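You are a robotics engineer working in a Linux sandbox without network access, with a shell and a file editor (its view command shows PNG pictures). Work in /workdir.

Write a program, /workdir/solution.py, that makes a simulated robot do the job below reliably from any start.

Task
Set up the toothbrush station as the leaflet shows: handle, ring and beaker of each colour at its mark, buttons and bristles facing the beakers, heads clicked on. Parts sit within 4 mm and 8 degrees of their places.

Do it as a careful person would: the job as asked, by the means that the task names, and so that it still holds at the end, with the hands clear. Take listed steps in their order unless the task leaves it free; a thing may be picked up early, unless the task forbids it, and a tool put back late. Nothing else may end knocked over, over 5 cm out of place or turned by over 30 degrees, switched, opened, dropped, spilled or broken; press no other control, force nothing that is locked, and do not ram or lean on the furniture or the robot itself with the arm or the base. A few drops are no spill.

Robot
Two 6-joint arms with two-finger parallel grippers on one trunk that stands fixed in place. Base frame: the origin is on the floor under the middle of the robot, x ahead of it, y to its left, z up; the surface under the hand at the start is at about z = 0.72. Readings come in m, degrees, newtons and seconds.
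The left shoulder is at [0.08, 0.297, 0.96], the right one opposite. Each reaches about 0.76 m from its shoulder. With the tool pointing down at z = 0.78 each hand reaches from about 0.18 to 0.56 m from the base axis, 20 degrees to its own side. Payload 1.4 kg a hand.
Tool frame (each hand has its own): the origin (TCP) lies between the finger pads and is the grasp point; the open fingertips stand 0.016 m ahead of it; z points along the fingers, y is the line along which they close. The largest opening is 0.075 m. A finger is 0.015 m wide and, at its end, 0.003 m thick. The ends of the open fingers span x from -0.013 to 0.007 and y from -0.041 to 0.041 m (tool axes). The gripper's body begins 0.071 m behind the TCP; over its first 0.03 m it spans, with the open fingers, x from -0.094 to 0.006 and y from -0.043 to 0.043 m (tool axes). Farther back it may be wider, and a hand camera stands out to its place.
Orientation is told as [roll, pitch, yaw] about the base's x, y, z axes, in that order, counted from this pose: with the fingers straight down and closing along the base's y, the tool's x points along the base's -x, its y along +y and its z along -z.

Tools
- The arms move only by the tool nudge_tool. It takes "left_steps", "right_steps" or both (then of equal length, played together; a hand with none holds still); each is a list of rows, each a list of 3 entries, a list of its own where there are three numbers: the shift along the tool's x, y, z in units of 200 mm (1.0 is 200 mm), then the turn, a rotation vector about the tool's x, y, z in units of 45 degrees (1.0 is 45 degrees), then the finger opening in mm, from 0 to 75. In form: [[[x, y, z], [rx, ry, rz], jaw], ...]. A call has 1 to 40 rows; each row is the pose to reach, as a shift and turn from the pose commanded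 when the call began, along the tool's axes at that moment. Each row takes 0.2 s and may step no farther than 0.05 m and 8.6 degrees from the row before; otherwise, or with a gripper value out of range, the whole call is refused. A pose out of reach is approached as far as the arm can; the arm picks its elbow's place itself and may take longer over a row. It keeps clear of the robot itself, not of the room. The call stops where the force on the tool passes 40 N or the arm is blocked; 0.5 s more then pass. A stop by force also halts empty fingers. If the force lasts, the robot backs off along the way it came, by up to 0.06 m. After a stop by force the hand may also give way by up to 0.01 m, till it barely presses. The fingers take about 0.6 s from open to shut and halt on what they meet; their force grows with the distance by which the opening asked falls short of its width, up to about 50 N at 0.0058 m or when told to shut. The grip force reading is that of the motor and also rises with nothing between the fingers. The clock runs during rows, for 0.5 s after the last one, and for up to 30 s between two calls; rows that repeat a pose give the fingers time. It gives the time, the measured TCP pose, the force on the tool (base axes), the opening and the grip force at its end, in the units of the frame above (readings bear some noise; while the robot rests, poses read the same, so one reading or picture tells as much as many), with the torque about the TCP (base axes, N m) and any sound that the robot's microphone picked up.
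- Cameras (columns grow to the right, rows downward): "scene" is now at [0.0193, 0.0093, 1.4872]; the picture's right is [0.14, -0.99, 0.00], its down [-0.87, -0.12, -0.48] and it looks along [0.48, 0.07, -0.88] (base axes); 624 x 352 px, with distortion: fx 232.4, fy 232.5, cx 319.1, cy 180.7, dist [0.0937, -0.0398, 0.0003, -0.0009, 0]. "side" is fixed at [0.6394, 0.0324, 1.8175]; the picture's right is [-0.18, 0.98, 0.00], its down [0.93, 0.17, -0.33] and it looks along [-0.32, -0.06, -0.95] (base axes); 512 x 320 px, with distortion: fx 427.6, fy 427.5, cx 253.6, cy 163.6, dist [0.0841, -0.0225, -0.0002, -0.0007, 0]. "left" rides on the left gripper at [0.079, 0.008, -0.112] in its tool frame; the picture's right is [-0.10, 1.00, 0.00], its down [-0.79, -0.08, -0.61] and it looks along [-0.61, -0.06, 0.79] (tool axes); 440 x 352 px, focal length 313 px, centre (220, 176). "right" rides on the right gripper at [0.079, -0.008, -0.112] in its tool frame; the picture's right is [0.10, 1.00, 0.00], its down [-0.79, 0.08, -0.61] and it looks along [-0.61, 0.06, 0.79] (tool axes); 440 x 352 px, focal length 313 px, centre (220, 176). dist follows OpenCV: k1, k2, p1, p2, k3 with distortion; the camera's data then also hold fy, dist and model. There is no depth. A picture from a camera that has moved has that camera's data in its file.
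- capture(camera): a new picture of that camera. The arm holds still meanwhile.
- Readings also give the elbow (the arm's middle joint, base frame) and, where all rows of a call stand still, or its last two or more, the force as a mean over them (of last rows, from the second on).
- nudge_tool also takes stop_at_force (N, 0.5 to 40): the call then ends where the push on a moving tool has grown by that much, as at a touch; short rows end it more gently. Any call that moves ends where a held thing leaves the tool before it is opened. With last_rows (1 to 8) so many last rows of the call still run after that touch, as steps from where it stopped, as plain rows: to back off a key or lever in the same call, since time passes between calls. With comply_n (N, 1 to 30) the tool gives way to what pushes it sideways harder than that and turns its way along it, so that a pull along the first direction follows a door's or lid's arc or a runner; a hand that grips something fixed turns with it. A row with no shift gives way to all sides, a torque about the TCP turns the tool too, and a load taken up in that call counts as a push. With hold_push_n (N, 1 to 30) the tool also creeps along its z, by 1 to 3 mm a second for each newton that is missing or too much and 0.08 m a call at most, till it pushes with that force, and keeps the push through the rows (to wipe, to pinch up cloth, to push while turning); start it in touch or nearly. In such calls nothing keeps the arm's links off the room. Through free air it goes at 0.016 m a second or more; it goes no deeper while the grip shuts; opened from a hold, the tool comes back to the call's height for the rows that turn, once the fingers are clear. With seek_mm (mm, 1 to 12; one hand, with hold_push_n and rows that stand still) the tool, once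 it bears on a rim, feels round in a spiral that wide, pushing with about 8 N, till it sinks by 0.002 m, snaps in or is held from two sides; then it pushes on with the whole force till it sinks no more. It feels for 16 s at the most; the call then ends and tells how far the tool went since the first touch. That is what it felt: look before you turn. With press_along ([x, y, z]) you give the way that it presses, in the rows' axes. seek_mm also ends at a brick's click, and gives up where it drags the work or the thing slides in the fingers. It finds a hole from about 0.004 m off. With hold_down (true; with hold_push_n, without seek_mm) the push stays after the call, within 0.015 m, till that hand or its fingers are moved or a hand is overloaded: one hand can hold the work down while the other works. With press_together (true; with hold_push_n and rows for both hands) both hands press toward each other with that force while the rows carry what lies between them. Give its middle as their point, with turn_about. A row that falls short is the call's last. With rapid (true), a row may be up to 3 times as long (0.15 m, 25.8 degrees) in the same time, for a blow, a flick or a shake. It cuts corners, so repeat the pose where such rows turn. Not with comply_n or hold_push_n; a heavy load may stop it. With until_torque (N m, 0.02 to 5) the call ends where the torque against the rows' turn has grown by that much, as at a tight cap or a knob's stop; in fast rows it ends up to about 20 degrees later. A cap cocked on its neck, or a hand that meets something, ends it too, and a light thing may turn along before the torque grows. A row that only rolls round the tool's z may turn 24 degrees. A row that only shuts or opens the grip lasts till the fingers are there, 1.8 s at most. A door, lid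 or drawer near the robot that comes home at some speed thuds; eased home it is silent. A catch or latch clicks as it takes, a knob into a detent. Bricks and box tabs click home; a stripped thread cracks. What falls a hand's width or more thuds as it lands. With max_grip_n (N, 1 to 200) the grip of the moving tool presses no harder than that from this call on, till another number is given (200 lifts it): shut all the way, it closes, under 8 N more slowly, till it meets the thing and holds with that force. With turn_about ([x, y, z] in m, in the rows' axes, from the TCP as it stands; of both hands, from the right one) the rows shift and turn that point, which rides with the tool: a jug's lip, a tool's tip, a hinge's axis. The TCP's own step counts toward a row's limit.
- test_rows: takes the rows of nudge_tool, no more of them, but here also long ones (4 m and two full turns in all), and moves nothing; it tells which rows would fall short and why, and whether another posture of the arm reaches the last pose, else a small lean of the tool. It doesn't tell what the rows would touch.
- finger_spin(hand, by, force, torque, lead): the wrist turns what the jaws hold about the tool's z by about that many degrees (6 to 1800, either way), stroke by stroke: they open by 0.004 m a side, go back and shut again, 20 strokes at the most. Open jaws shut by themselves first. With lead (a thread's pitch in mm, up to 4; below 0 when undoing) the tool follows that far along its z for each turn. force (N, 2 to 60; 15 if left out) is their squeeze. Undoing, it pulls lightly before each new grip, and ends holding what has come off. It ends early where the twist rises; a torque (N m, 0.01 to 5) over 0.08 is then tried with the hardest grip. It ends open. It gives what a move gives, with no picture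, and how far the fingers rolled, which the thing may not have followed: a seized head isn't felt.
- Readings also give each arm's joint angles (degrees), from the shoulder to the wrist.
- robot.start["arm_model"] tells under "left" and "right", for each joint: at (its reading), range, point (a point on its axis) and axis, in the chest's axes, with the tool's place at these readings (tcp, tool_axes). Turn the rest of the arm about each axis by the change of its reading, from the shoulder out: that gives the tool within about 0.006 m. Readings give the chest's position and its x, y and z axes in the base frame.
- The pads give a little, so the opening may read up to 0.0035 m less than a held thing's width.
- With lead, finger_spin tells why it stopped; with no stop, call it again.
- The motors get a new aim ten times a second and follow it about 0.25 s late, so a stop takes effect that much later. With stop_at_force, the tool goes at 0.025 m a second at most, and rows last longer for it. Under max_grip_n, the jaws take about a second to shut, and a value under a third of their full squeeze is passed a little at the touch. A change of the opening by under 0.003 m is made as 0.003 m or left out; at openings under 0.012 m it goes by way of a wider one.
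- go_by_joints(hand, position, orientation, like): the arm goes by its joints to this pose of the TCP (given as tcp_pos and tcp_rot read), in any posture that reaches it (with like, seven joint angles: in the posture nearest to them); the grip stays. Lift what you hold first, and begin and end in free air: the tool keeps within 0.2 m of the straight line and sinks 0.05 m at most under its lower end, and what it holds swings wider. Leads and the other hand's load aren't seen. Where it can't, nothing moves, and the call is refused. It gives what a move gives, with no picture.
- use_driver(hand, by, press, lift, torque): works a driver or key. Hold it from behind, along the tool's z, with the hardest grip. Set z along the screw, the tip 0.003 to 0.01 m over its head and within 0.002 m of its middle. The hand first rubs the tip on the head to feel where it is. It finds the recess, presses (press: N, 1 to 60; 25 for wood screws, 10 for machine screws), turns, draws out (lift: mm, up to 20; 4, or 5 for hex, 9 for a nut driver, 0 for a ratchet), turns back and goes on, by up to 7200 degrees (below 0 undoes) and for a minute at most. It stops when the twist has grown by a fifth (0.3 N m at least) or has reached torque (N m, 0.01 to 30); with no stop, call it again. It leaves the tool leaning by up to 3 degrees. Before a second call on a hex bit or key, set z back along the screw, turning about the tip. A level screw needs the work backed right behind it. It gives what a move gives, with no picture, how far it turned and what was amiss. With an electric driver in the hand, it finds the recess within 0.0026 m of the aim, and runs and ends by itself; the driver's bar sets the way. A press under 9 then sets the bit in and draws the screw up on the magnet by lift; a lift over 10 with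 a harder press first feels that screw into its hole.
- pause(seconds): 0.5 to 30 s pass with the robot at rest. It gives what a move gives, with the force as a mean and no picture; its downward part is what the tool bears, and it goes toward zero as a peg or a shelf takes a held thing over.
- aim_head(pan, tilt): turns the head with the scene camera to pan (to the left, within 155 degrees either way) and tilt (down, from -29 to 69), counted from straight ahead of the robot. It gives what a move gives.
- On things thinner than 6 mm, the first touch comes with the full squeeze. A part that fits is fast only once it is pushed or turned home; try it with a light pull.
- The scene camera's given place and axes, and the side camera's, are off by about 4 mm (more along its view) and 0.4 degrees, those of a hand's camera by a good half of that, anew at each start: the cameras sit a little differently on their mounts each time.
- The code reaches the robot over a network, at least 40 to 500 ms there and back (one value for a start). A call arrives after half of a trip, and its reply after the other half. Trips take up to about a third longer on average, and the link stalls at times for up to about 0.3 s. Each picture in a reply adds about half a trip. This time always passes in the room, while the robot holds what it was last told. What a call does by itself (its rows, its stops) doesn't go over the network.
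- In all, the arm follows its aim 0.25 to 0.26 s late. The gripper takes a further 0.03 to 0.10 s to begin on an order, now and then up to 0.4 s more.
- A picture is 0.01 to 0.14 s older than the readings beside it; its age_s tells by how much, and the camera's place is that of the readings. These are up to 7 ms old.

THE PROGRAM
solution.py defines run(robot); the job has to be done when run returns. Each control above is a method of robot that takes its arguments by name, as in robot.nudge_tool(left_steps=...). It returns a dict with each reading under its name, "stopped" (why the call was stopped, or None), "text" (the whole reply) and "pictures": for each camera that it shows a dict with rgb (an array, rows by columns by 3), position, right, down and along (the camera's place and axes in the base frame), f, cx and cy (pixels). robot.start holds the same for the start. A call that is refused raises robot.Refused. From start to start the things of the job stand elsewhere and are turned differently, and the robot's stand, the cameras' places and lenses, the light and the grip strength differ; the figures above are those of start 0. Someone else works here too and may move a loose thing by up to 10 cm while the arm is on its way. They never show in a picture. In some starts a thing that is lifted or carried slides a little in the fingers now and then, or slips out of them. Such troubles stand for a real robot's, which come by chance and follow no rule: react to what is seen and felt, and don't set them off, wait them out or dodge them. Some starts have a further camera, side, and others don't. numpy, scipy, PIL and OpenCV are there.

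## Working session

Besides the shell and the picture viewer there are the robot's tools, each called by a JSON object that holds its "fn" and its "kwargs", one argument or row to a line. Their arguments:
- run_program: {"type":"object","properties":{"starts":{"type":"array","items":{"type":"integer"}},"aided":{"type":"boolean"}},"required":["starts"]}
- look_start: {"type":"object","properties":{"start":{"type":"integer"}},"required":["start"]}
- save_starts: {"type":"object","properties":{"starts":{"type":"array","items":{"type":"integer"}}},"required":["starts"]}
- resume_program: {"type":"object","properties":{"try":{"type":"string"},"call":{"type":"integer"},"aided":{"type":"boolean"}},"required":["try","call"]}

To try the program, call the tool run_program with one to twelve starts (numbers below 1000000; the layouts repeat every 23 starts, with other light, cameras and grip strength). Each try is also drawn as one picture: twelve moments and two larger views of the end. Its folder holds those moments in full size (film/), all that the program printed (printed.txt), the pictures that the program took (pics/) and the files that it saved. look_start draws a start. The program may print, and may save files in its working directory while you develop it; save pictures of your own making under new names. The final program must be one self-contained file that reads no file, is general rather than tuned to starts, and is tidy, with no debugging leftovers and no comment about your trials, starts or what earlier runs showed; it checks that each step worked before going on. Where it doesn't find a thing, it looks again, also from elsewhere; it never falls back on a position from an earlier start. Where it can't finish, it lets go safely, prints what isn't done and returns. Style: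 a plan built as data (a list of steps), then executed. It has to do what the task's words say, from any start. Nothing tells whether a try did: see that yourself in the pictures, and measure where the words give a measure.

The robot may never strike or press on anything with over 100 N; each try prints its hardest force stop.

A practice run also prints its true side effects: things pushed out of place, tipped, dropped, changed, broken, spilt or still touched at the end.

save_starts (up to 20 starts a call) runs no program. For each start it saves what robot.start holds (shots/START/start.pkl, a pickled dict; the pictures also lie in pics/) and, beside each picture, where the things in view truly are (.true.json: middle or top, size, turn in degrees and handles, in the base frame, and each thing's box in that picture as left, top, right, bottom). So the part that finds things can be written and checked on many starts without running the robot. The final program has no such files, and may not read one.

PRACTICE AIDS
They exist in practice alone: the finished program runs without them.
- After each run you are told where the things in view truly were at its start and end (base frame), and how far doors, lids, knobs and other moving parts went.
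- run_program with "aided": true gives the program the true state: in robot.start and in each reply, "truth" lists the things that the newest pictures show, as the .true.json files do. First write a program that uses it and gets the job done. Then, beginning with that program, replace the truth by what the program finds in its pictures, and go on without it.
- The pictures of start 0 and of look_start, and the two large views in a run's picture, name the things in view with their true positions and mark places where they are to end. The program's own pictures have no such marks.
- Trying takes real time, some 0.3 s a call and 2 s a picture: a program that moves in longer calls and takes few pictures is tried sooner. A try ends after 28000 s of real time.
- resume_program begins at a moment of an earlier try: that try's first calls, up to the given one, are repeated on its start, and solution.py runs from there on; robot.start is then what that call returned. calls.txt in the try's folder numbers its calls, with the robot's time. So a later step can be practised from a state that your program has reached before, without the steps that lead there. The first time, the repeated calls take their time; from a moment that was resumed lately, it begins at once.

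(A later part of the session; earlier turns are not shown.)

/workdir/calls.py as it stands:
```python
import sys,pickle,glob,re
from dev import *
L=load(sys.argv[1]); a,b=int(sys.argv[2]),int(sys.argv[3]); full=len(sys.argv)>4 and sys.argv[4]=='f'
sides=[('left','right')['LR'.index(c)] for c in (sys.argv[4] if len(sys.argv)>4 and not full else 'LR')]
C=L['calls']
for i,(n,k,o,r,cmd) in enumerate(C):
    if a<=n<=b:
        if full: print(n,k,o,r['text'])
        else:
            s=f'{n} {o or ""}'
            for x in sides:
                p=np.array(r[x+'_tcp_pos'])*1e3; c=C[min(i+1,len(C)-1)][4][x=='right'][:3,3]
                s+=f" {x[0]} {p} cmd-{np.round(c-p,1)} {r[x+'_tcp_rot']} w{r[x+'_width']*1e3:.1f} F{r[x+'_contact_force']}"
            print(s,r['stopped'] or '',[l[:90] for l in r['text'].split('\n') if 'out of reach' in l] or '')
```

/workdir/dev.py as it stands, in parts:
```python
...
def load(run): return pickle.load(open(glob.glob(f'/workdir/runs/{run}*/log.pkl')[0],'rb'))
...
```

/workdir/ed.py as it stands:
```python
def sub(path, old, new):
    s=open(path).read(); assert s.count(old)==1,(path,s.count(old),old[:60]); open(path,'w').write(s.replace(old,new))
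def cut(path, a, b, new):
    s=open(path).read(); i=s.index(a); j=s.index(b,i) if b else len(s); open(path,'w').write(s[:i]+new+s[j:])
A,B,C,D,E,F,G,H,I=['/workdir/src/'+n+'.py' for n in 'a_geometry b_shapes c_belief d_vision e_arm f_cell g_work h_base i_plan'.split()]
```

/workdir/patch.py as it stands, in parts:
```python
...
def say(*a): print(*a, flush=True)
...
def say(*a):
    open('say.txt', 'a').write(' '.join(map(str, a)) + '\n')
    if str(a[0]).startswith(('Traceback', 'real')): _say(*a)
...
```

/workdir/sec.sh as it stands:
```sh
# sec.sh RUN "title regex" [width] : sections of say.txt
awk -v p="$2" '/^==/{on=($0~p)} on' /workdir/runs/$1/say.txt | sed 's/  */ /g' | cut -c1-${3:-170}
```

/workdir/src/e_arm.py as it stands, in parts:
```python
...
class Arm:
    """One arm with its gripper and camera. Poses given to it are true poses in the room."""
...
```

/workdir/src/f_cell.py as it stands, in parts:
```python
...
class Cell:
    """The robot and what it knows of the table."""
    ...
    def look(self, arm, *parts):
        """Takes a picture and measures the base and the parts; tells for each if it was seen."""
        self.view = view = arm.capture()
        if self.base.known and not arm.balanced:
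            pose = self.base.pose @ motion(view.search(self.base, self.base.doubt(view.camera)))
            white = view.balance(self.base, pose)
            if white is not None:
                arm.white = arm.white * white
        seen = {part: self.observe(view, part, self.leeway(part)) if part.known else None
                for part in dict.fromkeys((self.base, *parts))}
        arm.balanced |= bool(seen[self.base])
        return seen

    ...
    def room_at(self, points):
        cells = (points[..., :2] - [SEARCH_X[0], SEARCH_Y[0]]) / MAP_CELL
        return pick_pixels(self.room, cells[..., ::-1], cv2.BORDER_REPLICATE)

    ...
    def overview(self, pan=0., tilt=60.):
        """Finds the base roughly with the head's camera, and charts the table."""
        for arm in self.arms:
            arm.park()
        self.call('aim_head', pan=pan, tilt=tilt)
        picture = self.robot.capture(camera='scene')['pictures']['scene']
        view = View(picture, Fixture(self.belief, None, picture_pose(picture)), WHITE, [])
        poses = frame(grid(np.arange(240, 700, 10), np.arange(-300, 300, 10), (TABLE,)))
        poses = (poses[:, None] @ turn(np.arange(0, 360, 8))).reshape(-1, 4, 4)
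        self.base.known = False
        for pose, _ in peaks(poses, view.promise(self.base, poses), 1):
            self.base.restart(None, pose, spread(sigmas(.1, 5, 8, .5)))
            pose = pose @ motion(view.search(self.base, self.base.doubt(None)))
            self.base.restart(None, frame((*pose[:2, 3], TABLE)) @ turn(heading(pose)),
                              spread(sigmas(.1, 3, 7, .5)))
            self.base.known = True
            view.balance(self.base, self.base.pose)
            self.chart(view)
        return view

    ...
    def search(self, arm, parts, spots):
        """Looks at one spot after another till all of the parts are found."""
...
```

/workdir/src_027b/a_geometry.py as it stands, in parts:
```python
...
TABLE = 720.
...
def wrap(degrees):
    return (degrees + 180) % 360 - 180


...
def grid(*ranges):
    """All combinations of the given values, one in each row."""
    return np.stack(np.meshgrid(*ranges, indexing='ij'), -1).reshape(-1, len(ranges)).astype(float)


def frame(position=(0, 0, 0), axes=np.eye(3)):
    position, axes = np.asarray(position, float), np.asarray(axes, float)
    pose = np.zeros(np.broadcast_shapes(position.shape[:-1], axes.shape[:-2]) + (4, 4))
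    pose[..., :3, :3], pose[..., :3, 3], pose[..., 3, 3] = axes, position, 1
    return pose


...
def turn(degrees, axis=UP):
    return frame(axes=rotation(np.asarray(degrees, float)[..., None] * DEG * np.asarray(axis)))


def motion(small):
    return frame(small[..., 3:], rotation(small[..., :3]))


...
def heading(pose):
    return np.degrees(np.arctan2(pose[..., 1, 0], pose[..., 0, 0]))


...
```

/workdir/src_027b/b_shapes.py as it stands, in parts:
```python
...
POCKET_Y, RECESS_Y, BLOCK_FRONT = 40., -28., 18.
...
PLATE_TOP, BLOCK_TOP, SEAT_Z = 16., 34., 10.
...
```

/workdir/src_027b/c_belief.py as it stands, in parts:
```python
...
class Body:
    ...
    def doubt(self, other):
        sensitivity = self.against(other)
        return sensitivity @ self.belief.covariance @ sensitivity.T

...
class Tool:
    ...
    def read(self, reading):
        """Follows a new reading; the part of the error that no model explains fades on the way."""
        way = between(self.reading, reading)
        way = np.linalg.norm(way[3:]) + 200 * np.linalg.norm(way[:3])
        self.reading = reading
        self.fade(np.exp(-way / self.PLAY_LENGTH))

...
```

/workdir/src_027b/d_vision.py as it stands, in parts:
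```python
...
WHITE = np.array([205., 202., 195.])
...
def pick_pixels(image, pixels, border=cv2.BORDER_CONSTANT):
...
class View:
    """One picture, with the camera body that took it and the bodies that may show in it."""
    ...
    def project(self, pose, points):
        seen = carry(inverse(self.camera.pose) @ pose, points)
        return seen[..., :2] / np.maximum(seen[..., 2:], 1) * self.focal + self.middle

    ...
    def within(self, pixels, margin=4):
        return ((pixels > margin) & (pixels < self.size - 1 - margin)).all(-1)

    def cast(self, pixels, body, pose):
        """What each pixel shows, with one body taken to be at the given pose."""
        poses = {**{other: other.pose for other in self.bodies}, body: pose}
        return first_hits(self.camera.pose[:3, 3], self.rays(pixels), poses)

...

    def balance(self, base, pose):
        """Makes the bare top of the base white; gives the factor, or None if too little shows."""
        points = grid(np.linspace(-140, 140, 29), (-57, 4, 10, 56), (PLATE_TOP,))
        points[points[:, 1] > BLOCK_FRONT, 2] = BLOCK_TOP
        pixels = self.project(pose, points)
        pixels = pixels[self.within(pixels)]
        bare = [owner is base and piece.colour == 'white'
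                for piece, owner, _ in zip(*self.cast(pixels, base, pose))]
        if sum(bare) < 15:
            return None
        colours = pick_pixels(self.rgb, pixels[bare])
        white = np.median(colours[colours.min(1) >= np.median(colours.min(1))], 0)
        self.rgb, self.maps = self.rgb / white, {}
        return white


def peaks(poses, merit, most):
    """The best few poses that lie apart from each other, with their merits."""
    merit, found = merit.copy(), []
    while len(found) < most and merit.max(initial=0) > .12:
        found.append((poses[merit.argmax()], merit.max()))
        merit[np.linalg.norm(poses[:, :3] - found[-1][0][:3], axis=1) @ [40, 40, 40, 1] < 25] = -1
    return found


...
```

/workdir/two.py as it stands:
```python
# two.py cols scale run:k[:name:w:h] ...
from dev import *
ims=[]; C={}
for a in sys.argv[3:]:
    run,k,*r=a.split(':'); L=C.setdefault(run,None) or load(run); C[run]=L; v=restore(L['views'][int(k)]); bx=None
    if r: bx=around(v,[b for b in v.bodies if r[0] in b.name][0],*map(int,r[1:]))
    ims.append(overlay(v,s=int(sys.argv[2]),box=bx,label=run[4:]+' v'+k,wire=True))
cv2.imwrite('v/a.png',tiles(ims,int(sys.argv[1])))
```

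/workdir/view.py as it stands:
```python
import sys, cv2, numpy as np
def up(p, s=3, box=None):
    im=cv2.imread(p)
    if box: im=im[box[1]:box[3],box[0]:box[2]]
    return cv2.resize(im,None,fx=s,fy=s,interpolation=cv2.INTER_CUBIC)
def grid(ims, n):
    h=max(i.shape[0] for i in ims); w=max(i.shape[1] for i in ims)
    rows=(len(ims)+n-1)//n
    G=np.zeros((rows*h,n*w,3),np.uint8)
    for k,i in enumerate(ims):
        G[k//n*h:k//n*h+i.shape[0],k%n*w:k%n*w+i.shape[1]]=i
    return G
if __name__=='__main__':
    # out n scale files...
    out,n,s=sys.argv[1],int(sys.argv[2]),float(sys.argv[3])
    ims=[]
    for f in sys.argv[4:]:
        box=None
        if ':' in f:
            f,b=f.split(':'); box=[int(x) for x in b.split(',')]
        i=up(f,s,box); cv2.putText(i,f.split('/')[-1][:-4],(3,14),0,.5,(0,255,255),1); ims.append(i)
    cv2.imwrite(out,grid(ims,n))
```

{"fn": "save_starts", "kwargs": {
  "starts": [240,241,242,243,244,245,246,247,248,249,250,251,252,253,254,255,256,257,258,118]
}}

```text
shots/240: start.pkl, pics/000_scene.true.json, pics/000_right.true.json, pics/000_left.true.json, pics/000_side.true.json
shots/241: start.pkl, pics/000_scene.true.json, pics/000_right.true.json, pics/000_left.true.json, pics/000_side.true.json
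shots/242: start.pkl, pics/000_scene.true.json, pics/000_right.true.json, pics/000_left.true.json, pics/000_side.true.json
shots/243: start.pkl, pics/000_scene.true.json, pics/000_right.true.json, pics/000_left.true.json, pics/000_side.true.json
shots/244: start.pkl, pics/000_scene.true.json, pics/000_right.true.json, pics/000_left.true.json, pics/000_side.true.json
shots/245: start.pkl, pics/000_scene.true.json, pics/000_right.true.json, pics/000_left.true.json, pics/000_side.true.json
shots/246: start.pkl, pics/000_scene.true.json, pics/000_right.true.json, pics/000_left.true.json, pics/000_side.true.json
shots/247: start.pkl, pics/000_scene.true.json, pics/000_right.true.json, pics/000_left.true.json, pics/000_side.true.json
shots/248: start.pkl, pics/000_scene.true.json, pics/000_right.true.json, pics/000_left.true.json, pics/000_side.true.json
shots/249: start.pkl, pics/000_scene.true.json, pics/000_right.true.json, pics/000_left.true.json, pics/000_side.true.json
shots/250: start.pkl, pics/000_scene.true.json, pics/000_right.true.json, pics/000_left.true.json, pics/000_side.true.json
shots/251: start.pkl, pics/000_scene.true.json, pics/000_right.true.json, pics/000_left.true.json, pics/000_side.true.json
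shots/252: start.pkl, pics/000_scene.true.json, pics/000_right.true.json, pics/000_left.true.json, pics/000_side.true.json
shots/253: start.pkl, pics/000_scene.true.json, pics/000_right.true.json, pics/000_left.true.json, pics/000_side.true.json
shots/254: start.pkl, pics/000_scene.true.json, pics/000_right.true.json, pics/000_left.true.json, pics/000_side.true.json
shots/255: start.pkl, pics/000_scene.true.json, pics/000_right.true.json, pics/000_left.true.json, pics/000_side.true.json
shots/256: start.pkl, pics/000_scene.true.json, pics/000_right.true.json, pics/000_left.true.json, pics/000_side.true.json
shots/257: start.pkl, pics/000_scene.true.json, pics/000_right.true.json, pics/000_left.true.json, pics/000_side.true.json
shots/258: start.pkl, pics/000_scene.true.json, pics/000_right.true.json, pics/000_left.true.json, pics/000_side.true.json
shots/118: start.pkl, pics/000_scene.true.json, pics/000_right.true.json, pics/000_left.true.json, pics/000_side.true.json
```

```bash
cd /workdir && cat > e2.py <<'EOF'
from ed import *
cut(D, "    def balance(self, base, pose):", "def peaks(", '''    def whiten(self, pixels, share):
        """Makes the lightest share of these pixels white; gives the factor, which is 1 if there are few."""
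        colours = pick_pixels(self.rgb, pixels[self.within(pixels)])
        if len(colours) < 15:
            return 1.
        white = np.median(colours[colours[:, 2] >= np.quantile(colours[:, 2], 1 - share)], 0)
        self.rgb, self.maps = self.rgb / white, {}
        return white

    def balance(self, base, pose):
        """Makes the bare top of the base white; gives the factor."""
        points = grid(np.linspace(-140, 140, 29), (-57, 4, 10, 56), (PLATE_TOP,))
        points[points[:, 1] > BLOCK_FRONT, 2] = BLOCK_TOP
        pixels = self.project(pose, points)
        bare = [owner is base and piece.colour == 'white'
                for piece, owner, _ in zip(*self.cast(pixels, base, pose))]
        return self.whiten(pixels[bare], .5)


''')
sub(F, '''            pose = self.base.pose @ motion(view.search(self.base, self.base.doubt(view.camera)))
            white = view.balance(self.base, pose)
            if white is not None:
                arm.white = arm.white * white
''', '''            around = grid(np.arange(-160, 161, 5), np.arange(-75, 76, 5), (PLATE_TOP,))
            arm.white = arm.white * view.whiten(view.project(self.base.pose, around), .25)
            pose = self.base.pose @ motion(view.search(self.base, self.base.doubt(view.camera)))
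            arm.white = arm.white * view.balance(self.base, pose)
''')
sub(F, '''        poses = frame(grid(np.arange(240, 700, 10), np.arange(-300, 300, 10), (TABLE,)))
        poses = (poses[:, None] @ turn(np.arange(0, 360, 8))).reshape(-1, 4, 4)
''', '''        places = grid(np.arange(240, 700, 10), np.arange(-300, 300, 10), (TABLE,))
        view.whiten(view.project(np.eye(4), places[(places[:, 0] > 330) & (places[:, 0] < 600)]), .06)
        poses = (frame(places)[:, None] @ turn(np.arange(0, 360, 8))).reshape(-1, 4, 4)
''')
EOF
python e2.py; cat > t41.py <<'EOF'
from dev import *
import dev
dev.say=lambda *a:None
LAY=pickle.load(open('layouts.pkl','rb'))
class R:
    def __init__(s,k): s.start=pickle.load(open(f'shots/{k}/start.pkl','rb'))
    def capture(s,camera): return s.start
    def aim_head(s,**a): return dict(s.start,text='')
Arm.park=lambda s:None
W=[]; _w=View.whiten
def w(s,*a):
    r=_w(s,*a); W.append(r); return r
View.whiten=w
ks=sorted(int(d.split('/')[1]) for d in glob.glob('shots/*'))
ims=[]
for k in ks[int(sys.argv[1])::2]:
    c=Cell(R(k)); W.clear(); v=c.overview()
    t=[t for n,t in LAY[k%23].items() if 'base' in n][0]
    e=c.base.pose[:2,3]-np.array(t['centre'][:2])*1e3; a=wrap(heading(c.base.pose)-t['yaw'])
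    tot=WHITE*W[0]*(W[1] if len(W)>1 else 1)
    bad=not c.base.known or np.linalg.norm(e)>16 or abs(a)>4
    wood=np.mean(c.room_at(grid(np.arange(330,600,10),np.arange(-100,101,10)+t['centre'][1]*1e3))>0)
    print(k,'BAD' if bad else 'ok',e.round(),round(a),tot.round(),np.round(W[1],2) if len(W)>1 else '', round(wood,2), round(np.median(c.brink[:,0])) if len(c.brink) else '')
EOF
(python t41.py 0 > o0.txt 2>&1 & python t41.py 1 > o1.txt 2>&1; wait); cat o0.txt o1.txt | sort -n | tr -s ' ' | awk '{print}' | grep -c ok; cat o0.txt o1.txt | grep -v " ok " | head; cat o0.txt o1.txt | sort -n | tr -s ' '| tail -62 | cut -c1-90 | paste - - 
```

```text
69
8 BAD [-514. -111.] 91 [219. 204. 176.]  0.0 
12 BAD [-545.  -96.] 103 [200. 205. 201.]  0.0 
212 BAD [-541.  -42.] 87 [210. 209. 206.]  0.0 
216 BAD [-505. -104.] 100 [216. 213. 205.]  0.0 
238 BAD [-514. -111.] 91 [175. 161. 145.]  0.0 
256 BAD [-532.  -45.] -61 [209. 200. 185.]  0.0 
9 BAD [-505. -104.] 100 [190. 183. 168.]  0.0 
13 BAD [-549.    4.] 91 [215. 201. 189.]  0.0 
118 BAD [-532.  -45.] -61 [245. 202. 173.]  0.0 
201 BAD [-516.   24.] -4 [201. 187. 170.]  0.0 
21 ok [-9. -0.] 1 [185. 172. 151.] [0.96 0.95 0.95] 0.93 270	22 ok [ 2. -1.] 0 [206. 205. 188.] [1.02 1.01 1. ] 1.0 285
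118 BAD [-532. -45.] -61 [245. 202. 173.] 0.0 	200 ok [3. 6.] 0 [215. 200. 179.] [0.95 0.93 0.93] 1.0 230
201 BAD [-516. 24.] -4 [201. 187. 170.] 0.0 	202 ok [5. 3.] 1 [215. 207. 194.] [0.97 0.95 0.94] 0.93 200
203 ok [-4. -8.] 0 [209. 200. 182.] [0.99 0.97 0.94] 1.0 225	204 ok [1. 4.] 0 [181. 176. 170.] [0.9 0.9 0.91] 0.95 280
205 ok [-2. -4.] 0 [231. 218. 200.] [0.95 0.94 0.93] 0.95 280	206 ok [-4. -3.] 0 [229. 222. 209.] [1. 1. 0.99] 1.0 275
207 ok [-2. -2.] 1 [158. 151. 134.] [0.96 0.96 0.96] 0.8 190	208 ok [ 9. -6.] 0 [211. 198. 184.] [1. 0.99 0.97] 0.87 200
209 ok [3. 1.] 0 [184. 176. 167.] [0.98 0.98 0.97] 0.89 200	210 ok [-4. 1.] -1 [233. 238. 230.] [1.01 1. 0.98] 1.0 330
211 ok [ 3. -6.] 0 [213. 204. 189.] [1.01 1. 0.99] 1.0 230	212 BAD [-541. -42.] 87 [210. 209. 206.] 0.0 
213 ok [-5. 4.] 0 [222. 220. 207.] [1. 0.99 0.98] 0.98 280	214 ok [-2. -5.] 0 [200. 188. 172.] [1. 1. 0.99] 1.0 280
215 BAD [-514. -111.] 91 [220. 211. 192.] 0.0 	216 BAD [-505. -104.] 100 [216. 213. 205.] 0.0 
217 ok [-1. -4.] 0 [213. 200. 180.] [0.98 0.96 0.94] 1.0 230	218 ok [-2. 1.] 0 [169. 161. 143.] [1. 1.01 1.02] 0.82 195
219 BAD [-545. -96.] 103 [157. 151. 146.] 0.0 	220 ok [-0. 2.] 1 [168. 165. 157.] [1. 1. 1.01] 0.99 280
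221 ok [ 2. -1.] 0 [228. 215. 189.] [0.99 0.99 0.98] 0.96 195	222 ok [-6. -2.] 0 [191. 188. 175.] [0.97 0.98 0.96] 1.0 275
223 ok [6. 5.] 0 [189. 185. 179.] [1.01 1. 0.98] 1.0 235	224 ok [2. 5.] 0 [217. 208. 192.] [0.99 0.98 0.97] 0.95 330
225 ok [ 1. -7.] 0 [230. 213. 202.] [0.93 0.91 0.91] 0.92 200	226 ok [ 4. -2.] 1 [214. 195. 170.] [0.99 0.98 0.95] 1.0 240
227 ok [-0. -4.] 0 [251. 247. 224.] [0.99 0.98 0.95] 1.0 280	228 ok [2. 4.] 0 [200. 200. 187.] [1. 1. 0.98] 1.0 280
229 ok [3. 2.] 0 [205. 194. 176.] [0.99 0.99 0.98] 1.0 280	230 ok [-1. -3.] 1 [178. 168. 151.] [0.94 0.93 0.93] 0.84 195
231 ok [6. 3.] 0 [218. 217. 203.] [1. 0.99 0.97] 1.0 200	232 ok [-2. 3.] 1 [206. 181. 153.] [0.96 0.96 0.96] 0.89 195
233 ok [-1. 1.] -1 [209. 206. 198.] [1. 0.99 0.98] 1.0 325	234 ok [ 6. -0.] 0 [189. 183. 166.] [1.01 1. 0.98] 0.95 235
235 BAD [-541. -42.] 87 [207. 200. 187.] 0.0 	236 ok [ 5. -11.] 3 [231. 224. 205.] [0.98 0.97 0.97] 0.98 280
237 ok [-10. 2.] 0 [216. 206. 185.] [1.01 1.02 1.01] 1.0 270	238 BAD [-514. -111.] 91 [175. 161. 145.] 0.0 
239 ok [ 3. -6.] 0 [208. 211. 202.] [0.99 0.97 0.95] 1.0 330	240 ok [1. 3.] 0 [199. 188. 168.] [0.98 0.95 0.94] 1.0 230
241 ok [-5. 5.] 0 [230. 216. 191.] [1.01 1.01 1. ] 1.0 190	242 ok [1. 0.] -1 [228. 217. 200.] [1. 0.98 0.97] 1.0 330
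243 BAD [-549. 4.] 91 [149. 141. 131.] 0.0 	244 ok [ 1. -2.] 1 [203. 198. 185.] [0.92 0.92 0.91] 0.82 200
245 ok [-3. 4.] -1 [183. 183. 166.] [0.99 0.98 0.94] 1.0 280	246 ok [ 6. -1.] 1 [184. 171. 153.] [0.94 0.94 0.94] 1.0 230
247 ok [-1. -5.] -1 [162. 182. 177.] [1. 0.97 0.96] 0.95 330	248 ok [ 4. -2.] 1 [162. 153. 137.] [0.93 0.92 0.92] 0.92 195
249 ok [-1. 1.] 1 [217. 206. 190.] [1. 1. 0.99] 1.0 225	250 ok [ 0. -3.] 0 [229. 219. 199.] [1. 0.98 0.96] 1.0 280
251 ok [ 6. -8.] 0 [226. 226. 218.] [1. 1. 0.99] 1.0 285	252 ok [-8. -3.] 0 [221. 213. 194.] [0.99 0.98 0.97] 1.0 275
253 ok [-3. -3.] 0 [175. 168. 150.] [0.99 0.98 0.96] 0.91 190	254 ok [1. 2.] 0 [206. 202. 186.] [1.01 1. 0.99] 0.8 200
255 ok [ 4. -3.] 0 [237. 224. 209.] [1.03 1.03 1.04] 1.0 200	256 BAD [-532. -45.] -61 [209. 200. 185.] 0.0 
257 ok [-3. -9.] 0 [190. 183. 172.] [1.01 1.01 1.01] 1.0 225	258 ok [-4. 4.] -1 [158. 148. 132.] [0.97 0.97 0.95] 0.95 280
```

```bash
cd /workdir && rm -f v/a.png; cat > t42.py <<'EOF'
from dev import *
ims=[]
for k in (118,8,256,13):
    p=pickle.load(open(f'shots/{k}/start.pkl','rb'))['pictures']['scene']; ims.append(p['rgb'][...,::-1])
cv2.imwrite('v/a.png',tiles(ims,2))
EOF
python t42.py; sed -n 1,60p src/f_cell.py >/dev/null; grep -n "def overview" -A22 src/f_cell.py
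```

```text
218:    def overview(self, pan=0., tilt=60.):
219-        """Finds the base roughly with the head's camera, and charts the table."""
220-        for arm in self.arms:
221-            arm.park()
222-        self.call('aim_head', pan=pan, tilt=tilt)
223-        picture = self.robot.capture(camera='scene')['pictures']['scene']
224-        view = View(picture, Fixture(self.belief, None, picture_pose(picture)), WHITE, [])
225-        places = grid(np.arange(240, 700, 10), np.arange(-300, 300, 10), (TABLE,))
226-        view.whiten(view.project(np.eye(4), places[(places[:, 0] > 330) & (places[:, 0] < 600)]), .06)
227-        poses = (frame(places)[:, None] @ turn(np.arange(0, 360, 8))).reshape(-1, 4, 4)
228-        self.base.known = False
229-        for pose, _ in peaks(poses, view.promise(self.base, poses), 1):
230-            self.base.restart(None, pose, spread(sigmas(.1, 5, 8, .5)))
231-            pose = pose @ motion(view.search(self.base, self.base.doubt(None)))
232-            self.base.restart(None, frame((*pose[:2, 3], TABLE)) @ turn(heading(pose)),
233-                              spread(sigmas(.1, 3, 7, .5)))
234-            self.base.known = True
235-            view.balance(self.base, self.base.pose)
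236-            self.chart(view)
237-        return view
238-
239-    def view_from_above(self, arm, point, swing=0., distance=340.):
240-        """Brings a hand's camera high over a point; swing turns it off the arm's own bearing."""
```

View /workdir/v/a.png

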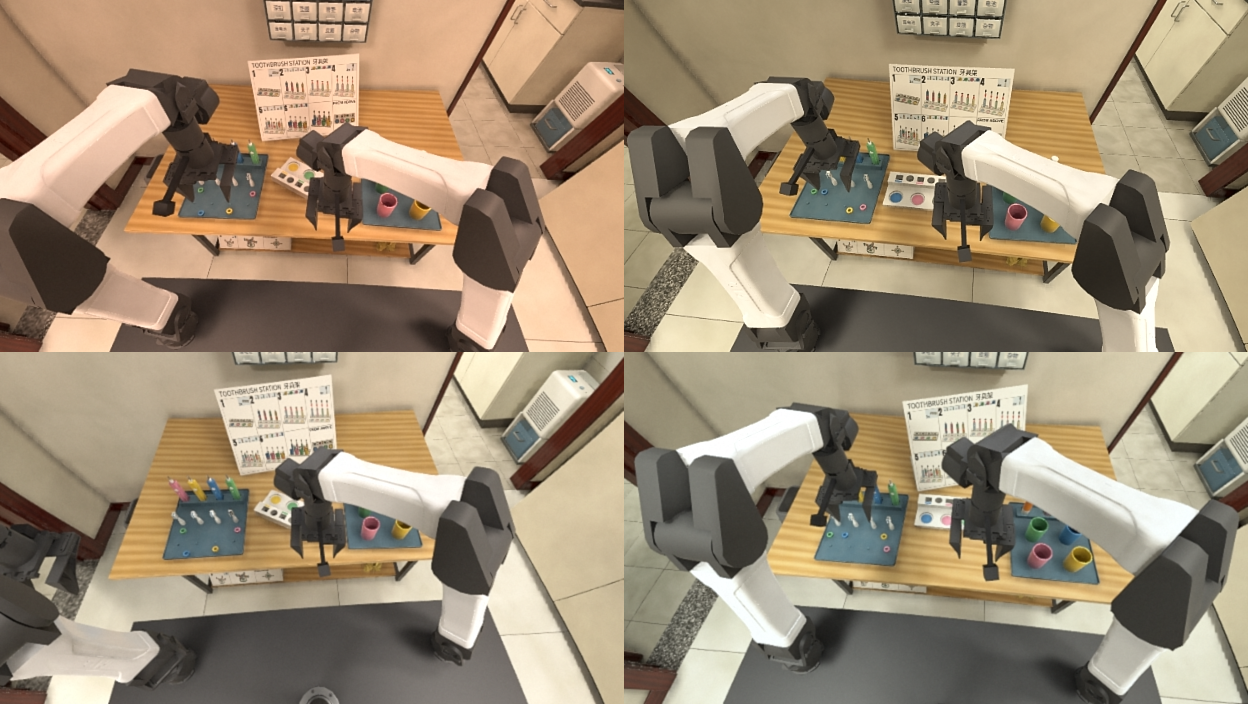

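```bash
cd /workdir && cat > t43.py <<'EOF'
exec(open('t41.py').read().split("ks=sorted")[0])
for d in sorted(glob.glob('runs/02[678]_*'))[int(sys.argv[1])::2]:
    k=int(d.split('start')[1]); r=R(k%23); r.start['pictures']['scene']=pickle.load(open(d+'/log.pkl','rb'))['views'][0]['pic']
    c=Cell(r); W.clear(); v=c.overview()
    t=[t for n,t in LAY[k%23].items() if 'base' in n][0]
    e=c.base.pose[:2,3]-np.array(t['centre'][:2])*1e3; a=wrap(heading(c.base.pose)-t['yaw'])
    bad=not c.base.known or np.linalg.norm(e)>16 or abs(a)>4
    print(d[5:],'BAD' if bad else 'ok',e.round(),round(a),round(np.median(c.brink[:,0])) if len(c.brink) else '')
EOF
(python t43.py 0 > o0.txt 2>&1 & python t43.py 1 > o1.txt 2>&1; wait); cat o0.txt o1.txt | grep -c " ok ";  cat o0.txt o1.txt | grep -v " ok "; grep -h 118 o0.txt o1.txt; sh sec.sh 028_start132 "sand timer" 170 | head -70
```

```text
26
028_start118 ok [ 4. -2.] -1 335
== set in the sand timer 0 1430s
 vantage [-8 340 55 0] [0 340 45 0] [-16 340 45 0]
 #599 v171 R: right tray n169 0.95 x4 d2.1
 grasp 72 62 403.12395068458 -310.0
 #601 v172 R: sand timer n63 0.75 x3 d2.6
 #604 v173 R: sand timer n78 0.87 x2 d1.2
 miss [-0.3 -0.7 0.5] width 24.8 25.3
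 lifted lag 25.7
 #608 v174 R: sand timer n98 0.78 x6 d5.6
 vantage [-64 310 12 0] [-64 350 28 0] [-56 350 20 0]
 #610 v175 L: base n406 0.94 x4 d2.0; blue handle n87 0.94 x0 d0.3; pink handle n51 0.86 x2 d0.5; green handle n51 0.76 x1 d0.2; yellow handle n29 0.79 x2 d0.4
 #612 SOUND ['heard: thud, thud, thud, thud']
! set in the sand timer the right hand fell short of its goal #613
== set in the sand timer 1 1482s
 vantage [-64 310 12 0] [-64 350 20 0] [-56 400 28 0]
 #615 v176 L: base MISS n402 0.02 x0/n400 0.01 x0 d0.5; blue handle MISS n80 0.02 x0/n80 0.02 x0 d0.0; pink handle MISS n30 0.00 x0/n35 0.03 x0 d0.2; green handle MISS n2
! set in the sand timer the base is no longer where it was #615
== set in the sand timer 2 1486s
overview True [416.2 -40.1 720. ] -94 err [ 3.2 -3.1 0. ]
 vantage [-48 320 55 0] [-64 320 45 0] [0 360 55 0]
 #621 v178 L: base n635 0.94 x1 d6.2; blue handle n80 0.96 x1 d0.5; pink handle n40 0.80 x0 d0.2; green handle n64 0.77 x0 d0.1; yellow handle n36 0.92 x0 d0.2; finger n1
 vantage [0 360 55 0] [16 320 65 0] [-16 320 55 0]
 #623 v179 L: base n614 0.96 x1 d1.0; pink handle n58 0.95 x0 d0.1; green handle n56 1.00 x0 d0.2; finger n99 0.96 x1 d0.3; finger n99 0.99 x0 d0.1
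 #624 SOUND ['heard: thud']
 vantage [-64 400 28 0] [-64 310 12 0] [-56 350 20 0]
 #626 v180 L: base n398 0.89 x1 d1.2; blue handle n64 0.97 x0 d0.2; pink handle n37 0.97 x0 d0.1; green handle n47 1.00 x0 d0.3; yellow handle n27 0.70 x0 d0.1
! set in the sand timer the right hand fell short of its goal #628
== set in the sand timer 3 1527s
 vantage [-64 350 28 18] [-64 310 12 18] [-64 400 36 0]
 #630 v181 L: base n385 0.87 x1 d1.0; blue handle n82 0.80 x0 d0.1; pink handle n32 0.94 x0 d0.1; green handle n26 1.00 x1 d0.4; yellow handle n21 0.67 x0/n21 0.71 x0 d0.
 #632 v182 R: base n165 0.92 x2 d1.2; blue handle n116 0.90 x1 d0.3; pink handle n108 0.99 x0 d0.1; green handle n122 0.99 x0 d0.2; yellow handle n130 0.87 x1 d0.1; sand 
 #633 v183 L: base n412 0.91 x0 d0.2; blue handle n84 0.86 x0 d0.2; pink handle n32 0.91 x0 d0.1; green handle MISS n26 0.46 x0/n26 0.46 x0 d0.2; sand timer MISS n50 0.02
 vantage [-120 310 28 18] [-64 310 12 18] [-120 280 12 18]
 #635 v184 L: base MISS n197 0.48 x3/n200 0.49 x2 d1.9; blue handle n93 0.74 x2 d1.0; pink handle n22 0.86 x1 d0.5; green handle n34 0.85 x1 d0.6; yellow handle n29 1.00 
 #637 v185 R: base n147 0.90 x1 d0.5; blue handle n115 0.90 x0 d0.2; pink handle n108 0.96 x0 d0.1; green handle n127 0.99 x0 d0.2; yellow handle n131 0.95 x0 d0.1; sand 
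 #638 v186 L: base MISS n165 0.43 x1/n159 0.43 x1 d0.5; blue handle n94 0.72 x0 d0.4; pink handle n22 0.91 x0 d0.1; green handle n36 0.86 x1 d0.4; yellow handle n29 1.00 
 #641 v187 R: blue handle n71 0.82 x3 d1.3; pink handle n147 0.96 x0 d0.2; green handle n152 1.00 x1 d0.3; yellow handle n61 0.95 x1 d0.4; sand timer MISS n109 0.19 x0/n1
 #643 v188 L: base MISS n137 0.36 x1/n135 0.36 x1 d0.7; blue handle n95 0.76 x0 d0.3; pink handle n23 0.87 x0 d0.0; green handle MISS n30 0.43 x1/n29 0.45 x0 d0.5; yellow
 above [-0.5 2.6 28. ] rot [ 4.7 -2. 50. ]
 peck [0. 0.] -> [ 6.3 -11.1 9.2] [ 0.3 1.1 -1.1]
 push 2 [-2.3 4.1 2.7] [ 1. 0.2 49.8] [-0.6 0.4 0.8]
 push 4 [-2.6 3.7 1.4] [ 0.7 0.5 49.8] [1.5 0.3 1.6]
 #652 v189 L: base MISS n153 0.37 x1/n151 0.38 x1 d0.8; blue handle n94 0.74 x0 d0.3; pink handle n24 0.88 x0 d0.1; green handle n35 0.77 x1 d0.4; yellow handle n27 1.00 
 #653 v190 R: base n181 0.70 x2 d1.1; blue handle n127 0.86 x0 d0.2; pink handle n113 0.99 x0 d0.0; green handle n127 1.00 x1 d0.4; yellow handle n75 0.96 x0 d0.1; sand t
 left [-0.4 3. 3.8] rot [ 0.5 0.1 49.6]
```

```bash
cd /workdir && grep -n "gone\|found.*\(timer\|disp\)" runs/028_start132/say.txt | head -14 | cut -c1-120; rm -f v/a.png; python - <<'EOF'
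from dev import *
L=load('028_start132')
for k in (171,172,173,174):
    print(k,[(b[0],b[1][:3,3].round(1),round(heading(b[1]))) for b in L['views'][k]['bodies'] if b[0] in('right tray','sand timer')])
EOF
python two.py 2 2 028_start132:171 028_start132:172 028_start132:173 028_start132:174
```

```text
34:    found mint dispenser [ 635.8 -444.6  725.7] -90 err [ 7.8 -4.6  0.7]
35:    found orange dispenser [ 634.5 -291.8  723.6] -88 err [ 6.5 -1.8 -1.4]
36:    found sand timer [ 664.8 -355.2  725.6] -97 err [ 3.8 -3.2 -0.4]
385:    found orange dispenser [ 633.  -289.5  723.3] -96 err [ 5.   0.5 -1.7]
457:   gone blue beaker [ 536.2 -421.   727.1]
458:   gone pink beaker [ 440.7 -312.2  726.5]
459:   gone green beaker [ 537.1 -310.8  725.3]
460:   gone yellow beaker [ 443.9 -422.2  725.2]
615:   gone pink beaker [ 440.7 -312.2  726.5]
616:   gone green beaker [ 537.1 -310.8  725.3]
617:   gone yellow beaker [ 443.9 -422.2  725.2]
748:   gone green beaker [ 537.1 -310.8  725.3]
749:   gone yellow beaker [ 443.9 -422.2  725.2]
856:   gone yellow beaker [ 443.9 -422.2  725.2]
171 [('right tray', array([ 534.9, -366.8,  717.7]), -90), ('sand timer', array([ 663.4, -353.6,  724.9]), -93)]
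172 [('right tray', array([ 535.1, -366.8,  717.6]), -90), ('sand timer', array([ 661.7, -353.3,  725.8]), -88)]
173 [('right tray', array([ 535. , -366.7,  717.6]), -90), ('sand timer', array([ 660.9, -353.4,  726.1]), -84)]
174 [('right tray', array([ 534.9, -366.7,  717.6]), -90), ('sand timer', array([ 655.8, -351.3,  737.2]), -93)]
```

View /workdir/v/a.png

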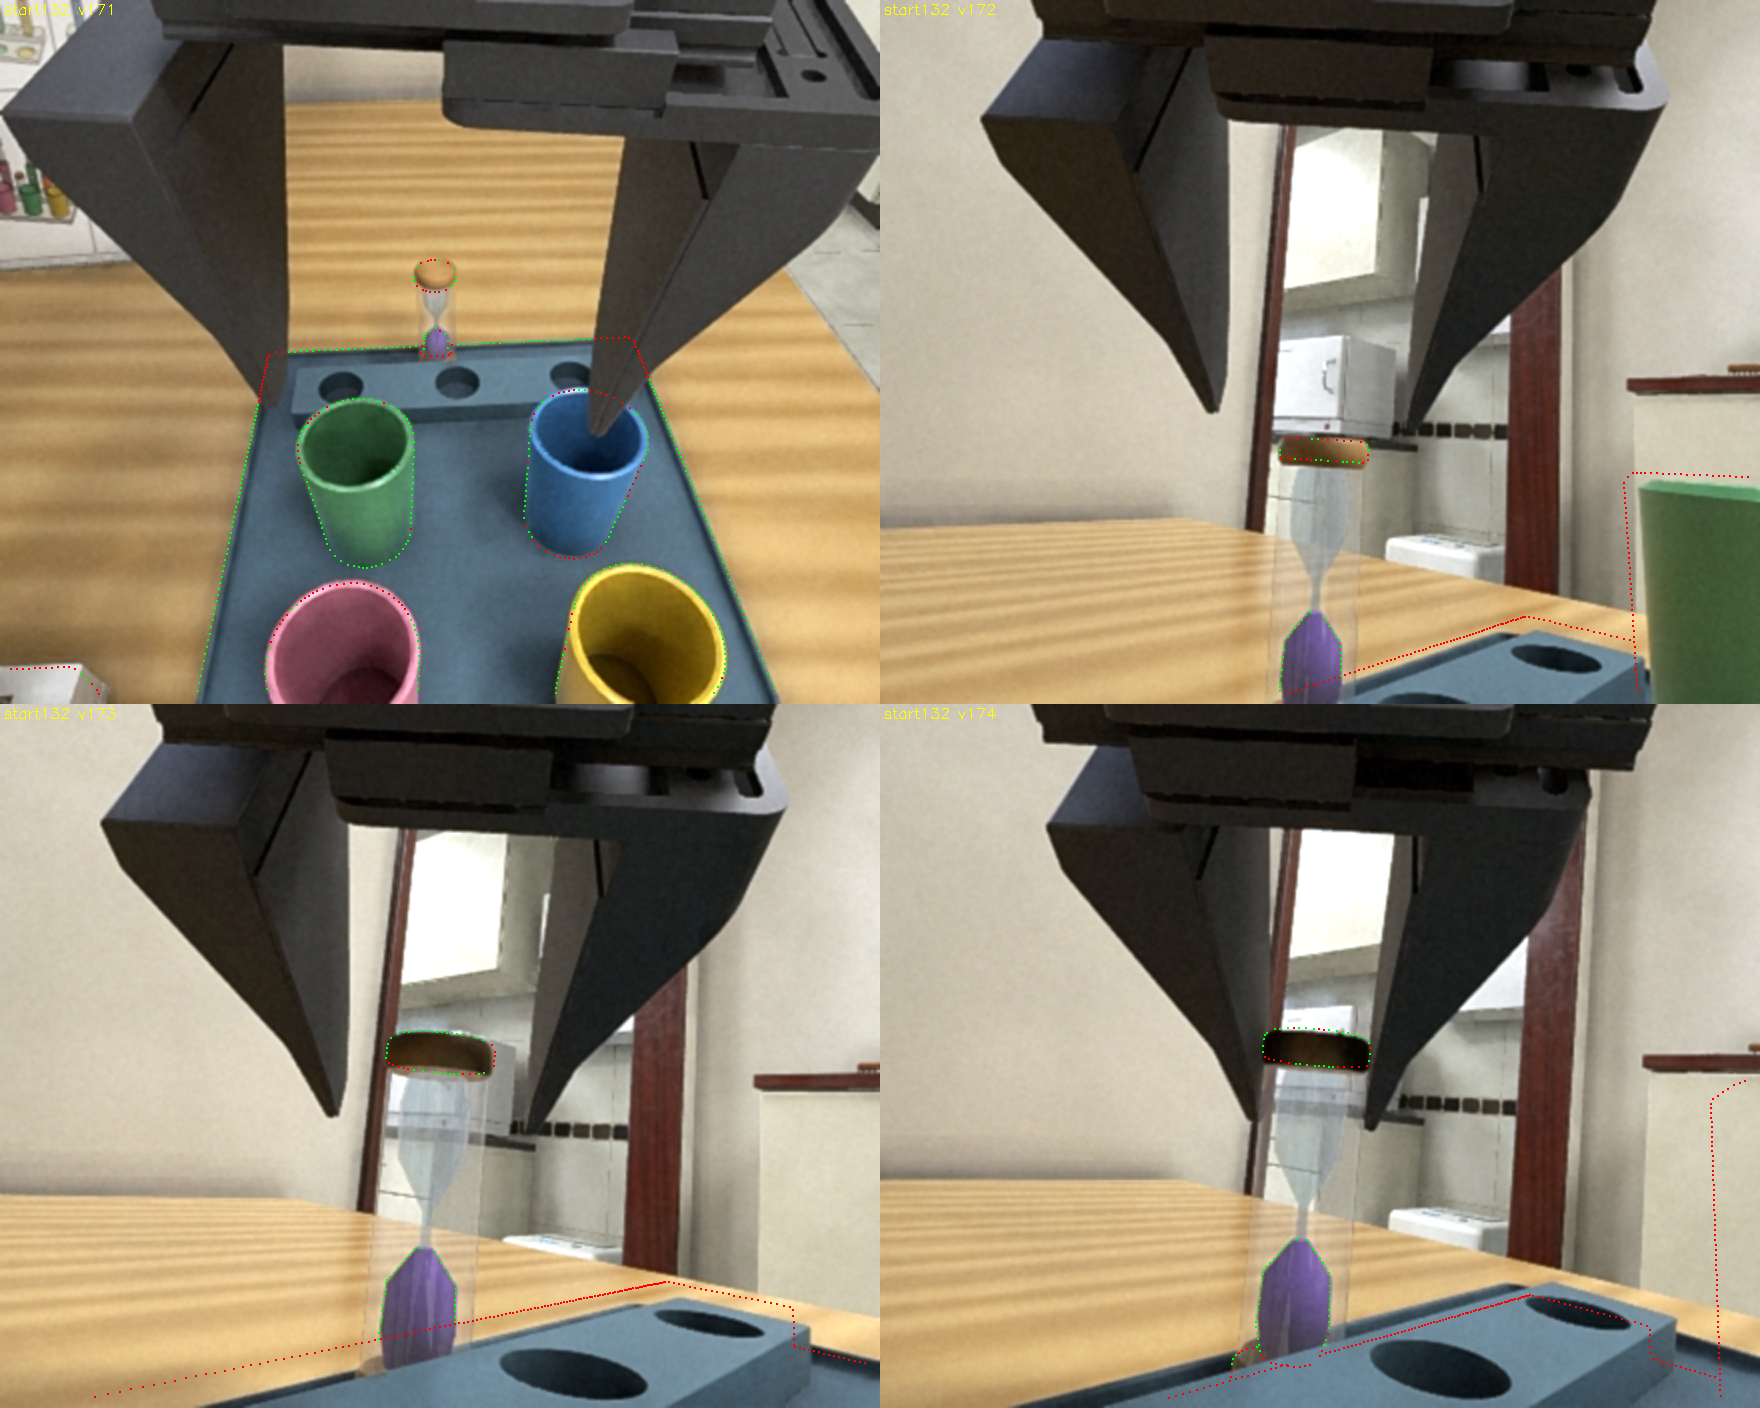

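```bash
cd /workdir && python - <<'EOF'
import glob,re,collections,numpy as np
D=collections.defaultdict(list); P=collections.defaultdict(list)
for f in sorted(glob.glob('runs/02[78]_*/say.txt')):
    first=True
    for l in open(f):
        if l.startswith('== set in'): k=l.split()[5]; first=True
        if 'lifted lag' in l: D[k].append(float(l.split()[-1]))
        if l.strip().startswith('pull') and first:
            n=[float(x) for x in re.findall(r'-?\d+\.?\d*',l)]; P[k].append(n[2]); first=False
for k,v in D.items(): print(k,len(v),np.percentile(v,[5,50,95]).round(1),sorted(v)[-4:])
for k,v in P.items(): print(k,sorted(v))
EOF
sh sec.sh 028_start130 "sand timer" 170 | head -24; grep -n "gone" -A1 runs/028_start130/say.txt | cut -c1-120
```

```text
handle 92 [ 6.9  9.  12. ] [12.5, 12.5, 12.7, 13.4]
ring 91 [1.1 2.1 3.8] [4.3, 4.3, 4.5, 7.0]
head 89 [1.3 2.6 4.6] [4.9, 5.0, 5.7, 18.0]
dispenser 46 [ 5.7  8.2 10.1] [10.1, 10.1, 10.6, 11.4]
timer 22 [3.3 4.3 5.9] [5.3, 5.4, 5.9, 25.7]
beaker 88 [1.9 3.8 5.9] [5.9, 6.1, 6.9, 8.0]
timer [-0.6, 0.1, 1.1, 3.0]
ring [-1.0, -0.3, 0.1, 0.1, 0.2, 0.2, 0.3, 0.3, 0.4, 0.4, 0.8, 1.0, 1.0, 1.2, 1.2, 1.3, 1.3, 1.4, 1.5, 1.5, 2.3, 2.8, 2.9]
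== set in the sand timer 0 1229s
 vantage [-8 340 55 0] [0 340 45 0] [-16 340 45 0]
 #553 v166 R: right tray n160 0.96 x1 d1.2
 grasp 72 62 397.2790594944256 -310.0
 #556 v167 R: sand timer n60 0.77 x3 d1.9
 #559 v168 R: sand timer n79 0.83 x2 d1.1
 miss [ 0.6 0.3 -0.5] width 24.8 25.3
 pull [-3.1 0.1 3. ] rise [-0.4 0.1 0.3] w 24.8
 rock [np.int64(11), np.int64(11)]
 out [-17. 19.9 -0.7 10.4 4.9 7.1] [7.6 3.2 1.1] 24.6
 back [ 0.7 -3.6 -0.5 14.3 2. 13.3] [0.9 0.1 0.7] 24.6
 pull [-3.2 0.1 1.2] rise [ 9.6 2. 14.6] w 24.6
 lifted lag 4.8
 #567 v169 R: sand timer n96 0.77 x17/n105 0.81 x16 d13.1
 vantage [-64 310 12 0] [-64 350 20 0] [-64 400 28 0]
 #570 v170 L: base n412 0.83 x4 d1.8; blue handle n81 0.99 x1 d0.5; pink handle n46 0.93 x1 d0.3; green handle n59 0.93 x1 d0.2; yellow handle MISS n30 0.47 x0/n30 0.47 x
 #572 v171 R: blue handle n73 0.63 x1/n73 0.63 x1 d0.9; pink handle n118 0.87 x0 d0.2; green handle n104 0.89 x0 d0.2; yellow handle n100 0.95 x1 d0.3; sand timer n107 0.
 #573 v172 L: base n408 0.82 x0 d0.1; blue handle n82 0.98 x0 d0.1; pink handle n46 0.96 x0 d0.3; green handle n60 0.92 x0 d0.2; yellow handle n16 0.69 x0/n16 0.75 x0 d0.
 vantage [-120 280 20 18] [-64 400 36 0] [-32 400 20 0]
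 #575 v173 L: base MISS n171 0.45 x2/n171 0.45 x1 d1.2; blue handle n57 0.96 x1 d0.6; pink handle n19 0.95 x0 d0.1; green handle n53 1.00 x1 d0.5; yellow handle n27 0.96 
 #577 v174 R: base n129 0.97 x1 d0.4; blue handle n97 0.73 x1 d0.3; pink handle n114 0.89 x1 d0.2; green handle n114 0.89 x0 d0.2; yellow handle n120 0.95 x0 d0.2; sand t
 #578 v175 L: base MISS n158 0.42 x1/n163 0.44 x1 d0.6; blue handle n56 0.96 x0 d0.2; pink handle n19 0.95 x0 d0.1; green handle n52 1.00 x0 d0.3; yellow handle n27 1.00 
 #581 v176 R: blue handle MISS n34 0.03 x0/n34 0.06 x0 d0.1; pink handle n137 0.78 x12 d2.5; green handle n141 0.81 x8 d1.5; yellow handle n47 0.96 x1 d0.1; sand timer n1
 #583 v177 L: base MISS n130 0.30 x2/n131 0.31 x2 d0.4; blue handle n56 0.96 x0 d0.2; pink handle n19 0.95 x1 d0.4; green handle n37 0.92 x0 d0.1; yellow handle n27 1.00 
420:   gone blue beaker [ 477.9 -413.   727. ]
421:   gone pink beaker [ 384.1 -302.3  726.6]
422:   gone green beaker [ 478.5 -303.4  727.9]
423:   gone yellow beaker [ 385.6 -413.1  721.4]
424-    found blue beaker [ 503.8 -412.8  726.9] -115 err [1.8 7.2 1.9]
```

```bash
cd /workdir && sh sec.sh 028_start127 "yellow ring" 150 | grep -v vantage | head -64
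```

```text
== set in the yellow ring 0 698s
 #321 v95 L: left tray n152 0.99 x1 d0.6
 draw out 53.309903015794646 22.0 [14. 0. 0.]
 #324 v96 L: left tray n117 0.98 x1 d0.1
! set in the yellow ring the yellow ring is no longer where it was #324
== set in the yellow ring 1 713s
 #326 v97 L: 
 found yellow ring [555. 419.5 723.8] -92 err [ 8. 4.5 -1.2]
 #328 v98 L: left tray n149 1.00 x1 d1.0
 draw out 67.48768499035512 22.0 [14. 0. 0.]
 #330 v99 L: left tray n132 1.00 x1 d0.6; yellow ring n24 0.96 x2 d1.3
 felt 1.7 lag 6.3
 #336 v100 L: yellow ring n25 0.88 x1 d0.9
 drawn [23.7 2.1 7.7] [2.9 0.9 0.6]
 #346 v101 L: yellow ring n37 0.95 x5 d14.0
! set in the yellow ring there is no clear grasp of the yellow ring #346
== set in the yellow ring 2 762s
 #348 v102 L: base n173 0.73 x1 d1.2; left tray n157 0.99 x5 d1.5
 draw out -17.67819741318523 14.0 [13.5 3.6 0. ]
 #350 v103 L: left tray n133 1.00 x7 d1.9; yellow ring n36 0.97 x0 d1.3
 felt 1.5 lag 6.1
 #356 v104 L: yellow ring n42 0.93 x1 d0.6
 drawn [21.3 5.3 2. ] [-0.2 -0.2 0.1]
 #367 v105 L: yellow ring n39 0.97 x5 d13.8
! set in the yellow ring there is no clear grasp of the yellow ring #367
== set in the yellow ring 3 813s
 #369 v106 L: base n123 0.63 x2/n121 0.63 x2 d1.9; left tray n167 0.99 x2 d0.9
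 draw out 42.05281804213341 22.0 [14. 0. 0.]
 #371 v107 L: left tray n113 0.99 x2 d1.1; yellow ring n19 1.00 x0 d0.7
 felt 1.1 lag 5.7
 #377 v108 L: yellow ring n24 0.96 x0 d0.3
 drawn [22.4 1.3 5.9] [0.4 0.5 0.4]
 #389 v109 L: 
! set in the yellow ring the yellow ring did not come along #389
== set in the yellow ring 4 867s
 #391 v110 L: 
 found yellow ring [556.9 420.5 724. ] -89 err [ 7.9 5.5 -1. ]
 #393 v111 L: left tray n114 0.98 x1 d0.7
 draw out 41.0197051444396 22.0 [14. 0. 0.]
 #395 v112 L: left tray n119 0.98 x1 d0.7; yellow ring n23 0.96 x2 d1.1
 felt 2.2 lag 6.7
 #401 v113 L: yellow ring n35 0.86 x1 d0.8
 drawn [23.1 1.1 6.8] [-2.2 -1. 0.4]
 #410 v114 L: 
! set in the yellow ring the yellow ring did not come along #410
== set in the yellow ring 5 911s
 #412 v115 L: 
 found yellow ring [559.6 419.1 724. ] -86 err [10.6 4.1 -1. ]
 #414 v116 L: left tray n158 0.99 x1 d1.0
 draw out -46.152004197240814 22.0 [14. 0. 0.]
 #416 v117 L: left tray n122 0.95 x2 d0.8; yellow ring MISS n12 0.25 x0/n11 0.36 x0 d2.6
! set in the yellow ring the yellow ring is no longer where it was #416
== set in the yellow ring 6 921s
 #418 v118 L: 
 found yellow ring [557.9 419.5 723.7] -87 err [ 8.9 4.5 -1.3]
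 #420 v119 L: left tray n177 0.99 x1 d0.8
 draw out -37.12803289652777 22.0 [14. 0. 0.]
 #422 v120 L: left tray n120 0.99 x1 d0.3; yellow ring n15 1.00 x2 d1.4
 felt 2.6 lag 7.1
 #428 v121 L: yellow ring n17 0.94 x0 d0.6
 drawn [22.3 1.7 4.5] [-1.7 -0.3 -0.1]
 #439 v122 L: yellow ring MISS n15 0.00 x0/n7 0.00 x35 d48.5
! set in the yellow ring the yellow ring did not come along #439
```

```bash
cd /workdir && rm -f v/a.png; grep -n "gone" -A2 runs/028_start127/say.txt | cut -c1-120; python two.py 4 2 028_start127:95:"yellow ring":110:90 028_start127:99:"yellow ring":110:90 028_start127:100:"yellow ring":110:90 028_start127:101:"yellow ring":110:90 028_start127:103:"yellow ring":110:90 028_start127:104:"yellow ring":110:90 028_start127:105:"yellow ring":110:90 028_start127:111:"yellow ring":110:90; python calls.py 028_start127 336 345 L | cut -c1-200
```

```text
163:   gone yellow ring [467.5 405.7 725.5]
164-   vantage [16 340 55 0] [8 340 45 0] [-8 340 55 0]
165- #216 v68 L: base n217 0.75 x4 d1.4
337  l [550.4 416.1 760.2] cmd-[-0.6  0.7  0.8] [-0.4, -22.8, 69.2] w0.0 F[4.3, 0.2, -1.6]  
338  l [549.3 416.2 756.4] cmd-[-0.8  0.5 -0.1] [-0.2, -22.7, 69.0] w0.0 F[1.8, 0.4, -1.4]  
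339  l [550.3 416.9 758.7] cmd-[-1.1  0.5 -0.6] [-0.2, -22.7, 69.0] w0.0 F[-0.3, 0.5, 1.2]  
340  l [550.9 417.  750.4] cmd-[-1.8  0.3 -2.5] [-0.5, -22.9, 69.1] w0.0 F[-1.6, 0.4, 0.3]  
341  l [552.9 417.6 749.7] cmd-[-2.9 -0.1 -2.6] [-0.6, -22.9, 69.0] w0.0 F[0.1, 0.9, -0.2]  
342  l [574.7 418.7 755. ] cmd-[-2.2 -1.4 -4.5] [-2.6, -23.8, 70.0] w0.0 F[2.9, 0.9, 0.6]  
343  l [575.  419.2 757. ] cmd-[-1.2 -0.  -2.3] [-2.6, -23.8, 70.0] w0.0 F[-0.3, -0.7, -1.1]  
344  l [565.9 404.2 806.4] cmd-[-0.3 -0.3  3.4] [-2.2, -23.3, 69.8] w0.0 F[1.8, -0.2, 0.7]  
345  l [565.8 404.7 806.8] cmd-[-0.2 -0.8  3. ] [-2.1, -23.4, 69.7] w74.9 F[-0.2, 0.0, -0.7]  
```

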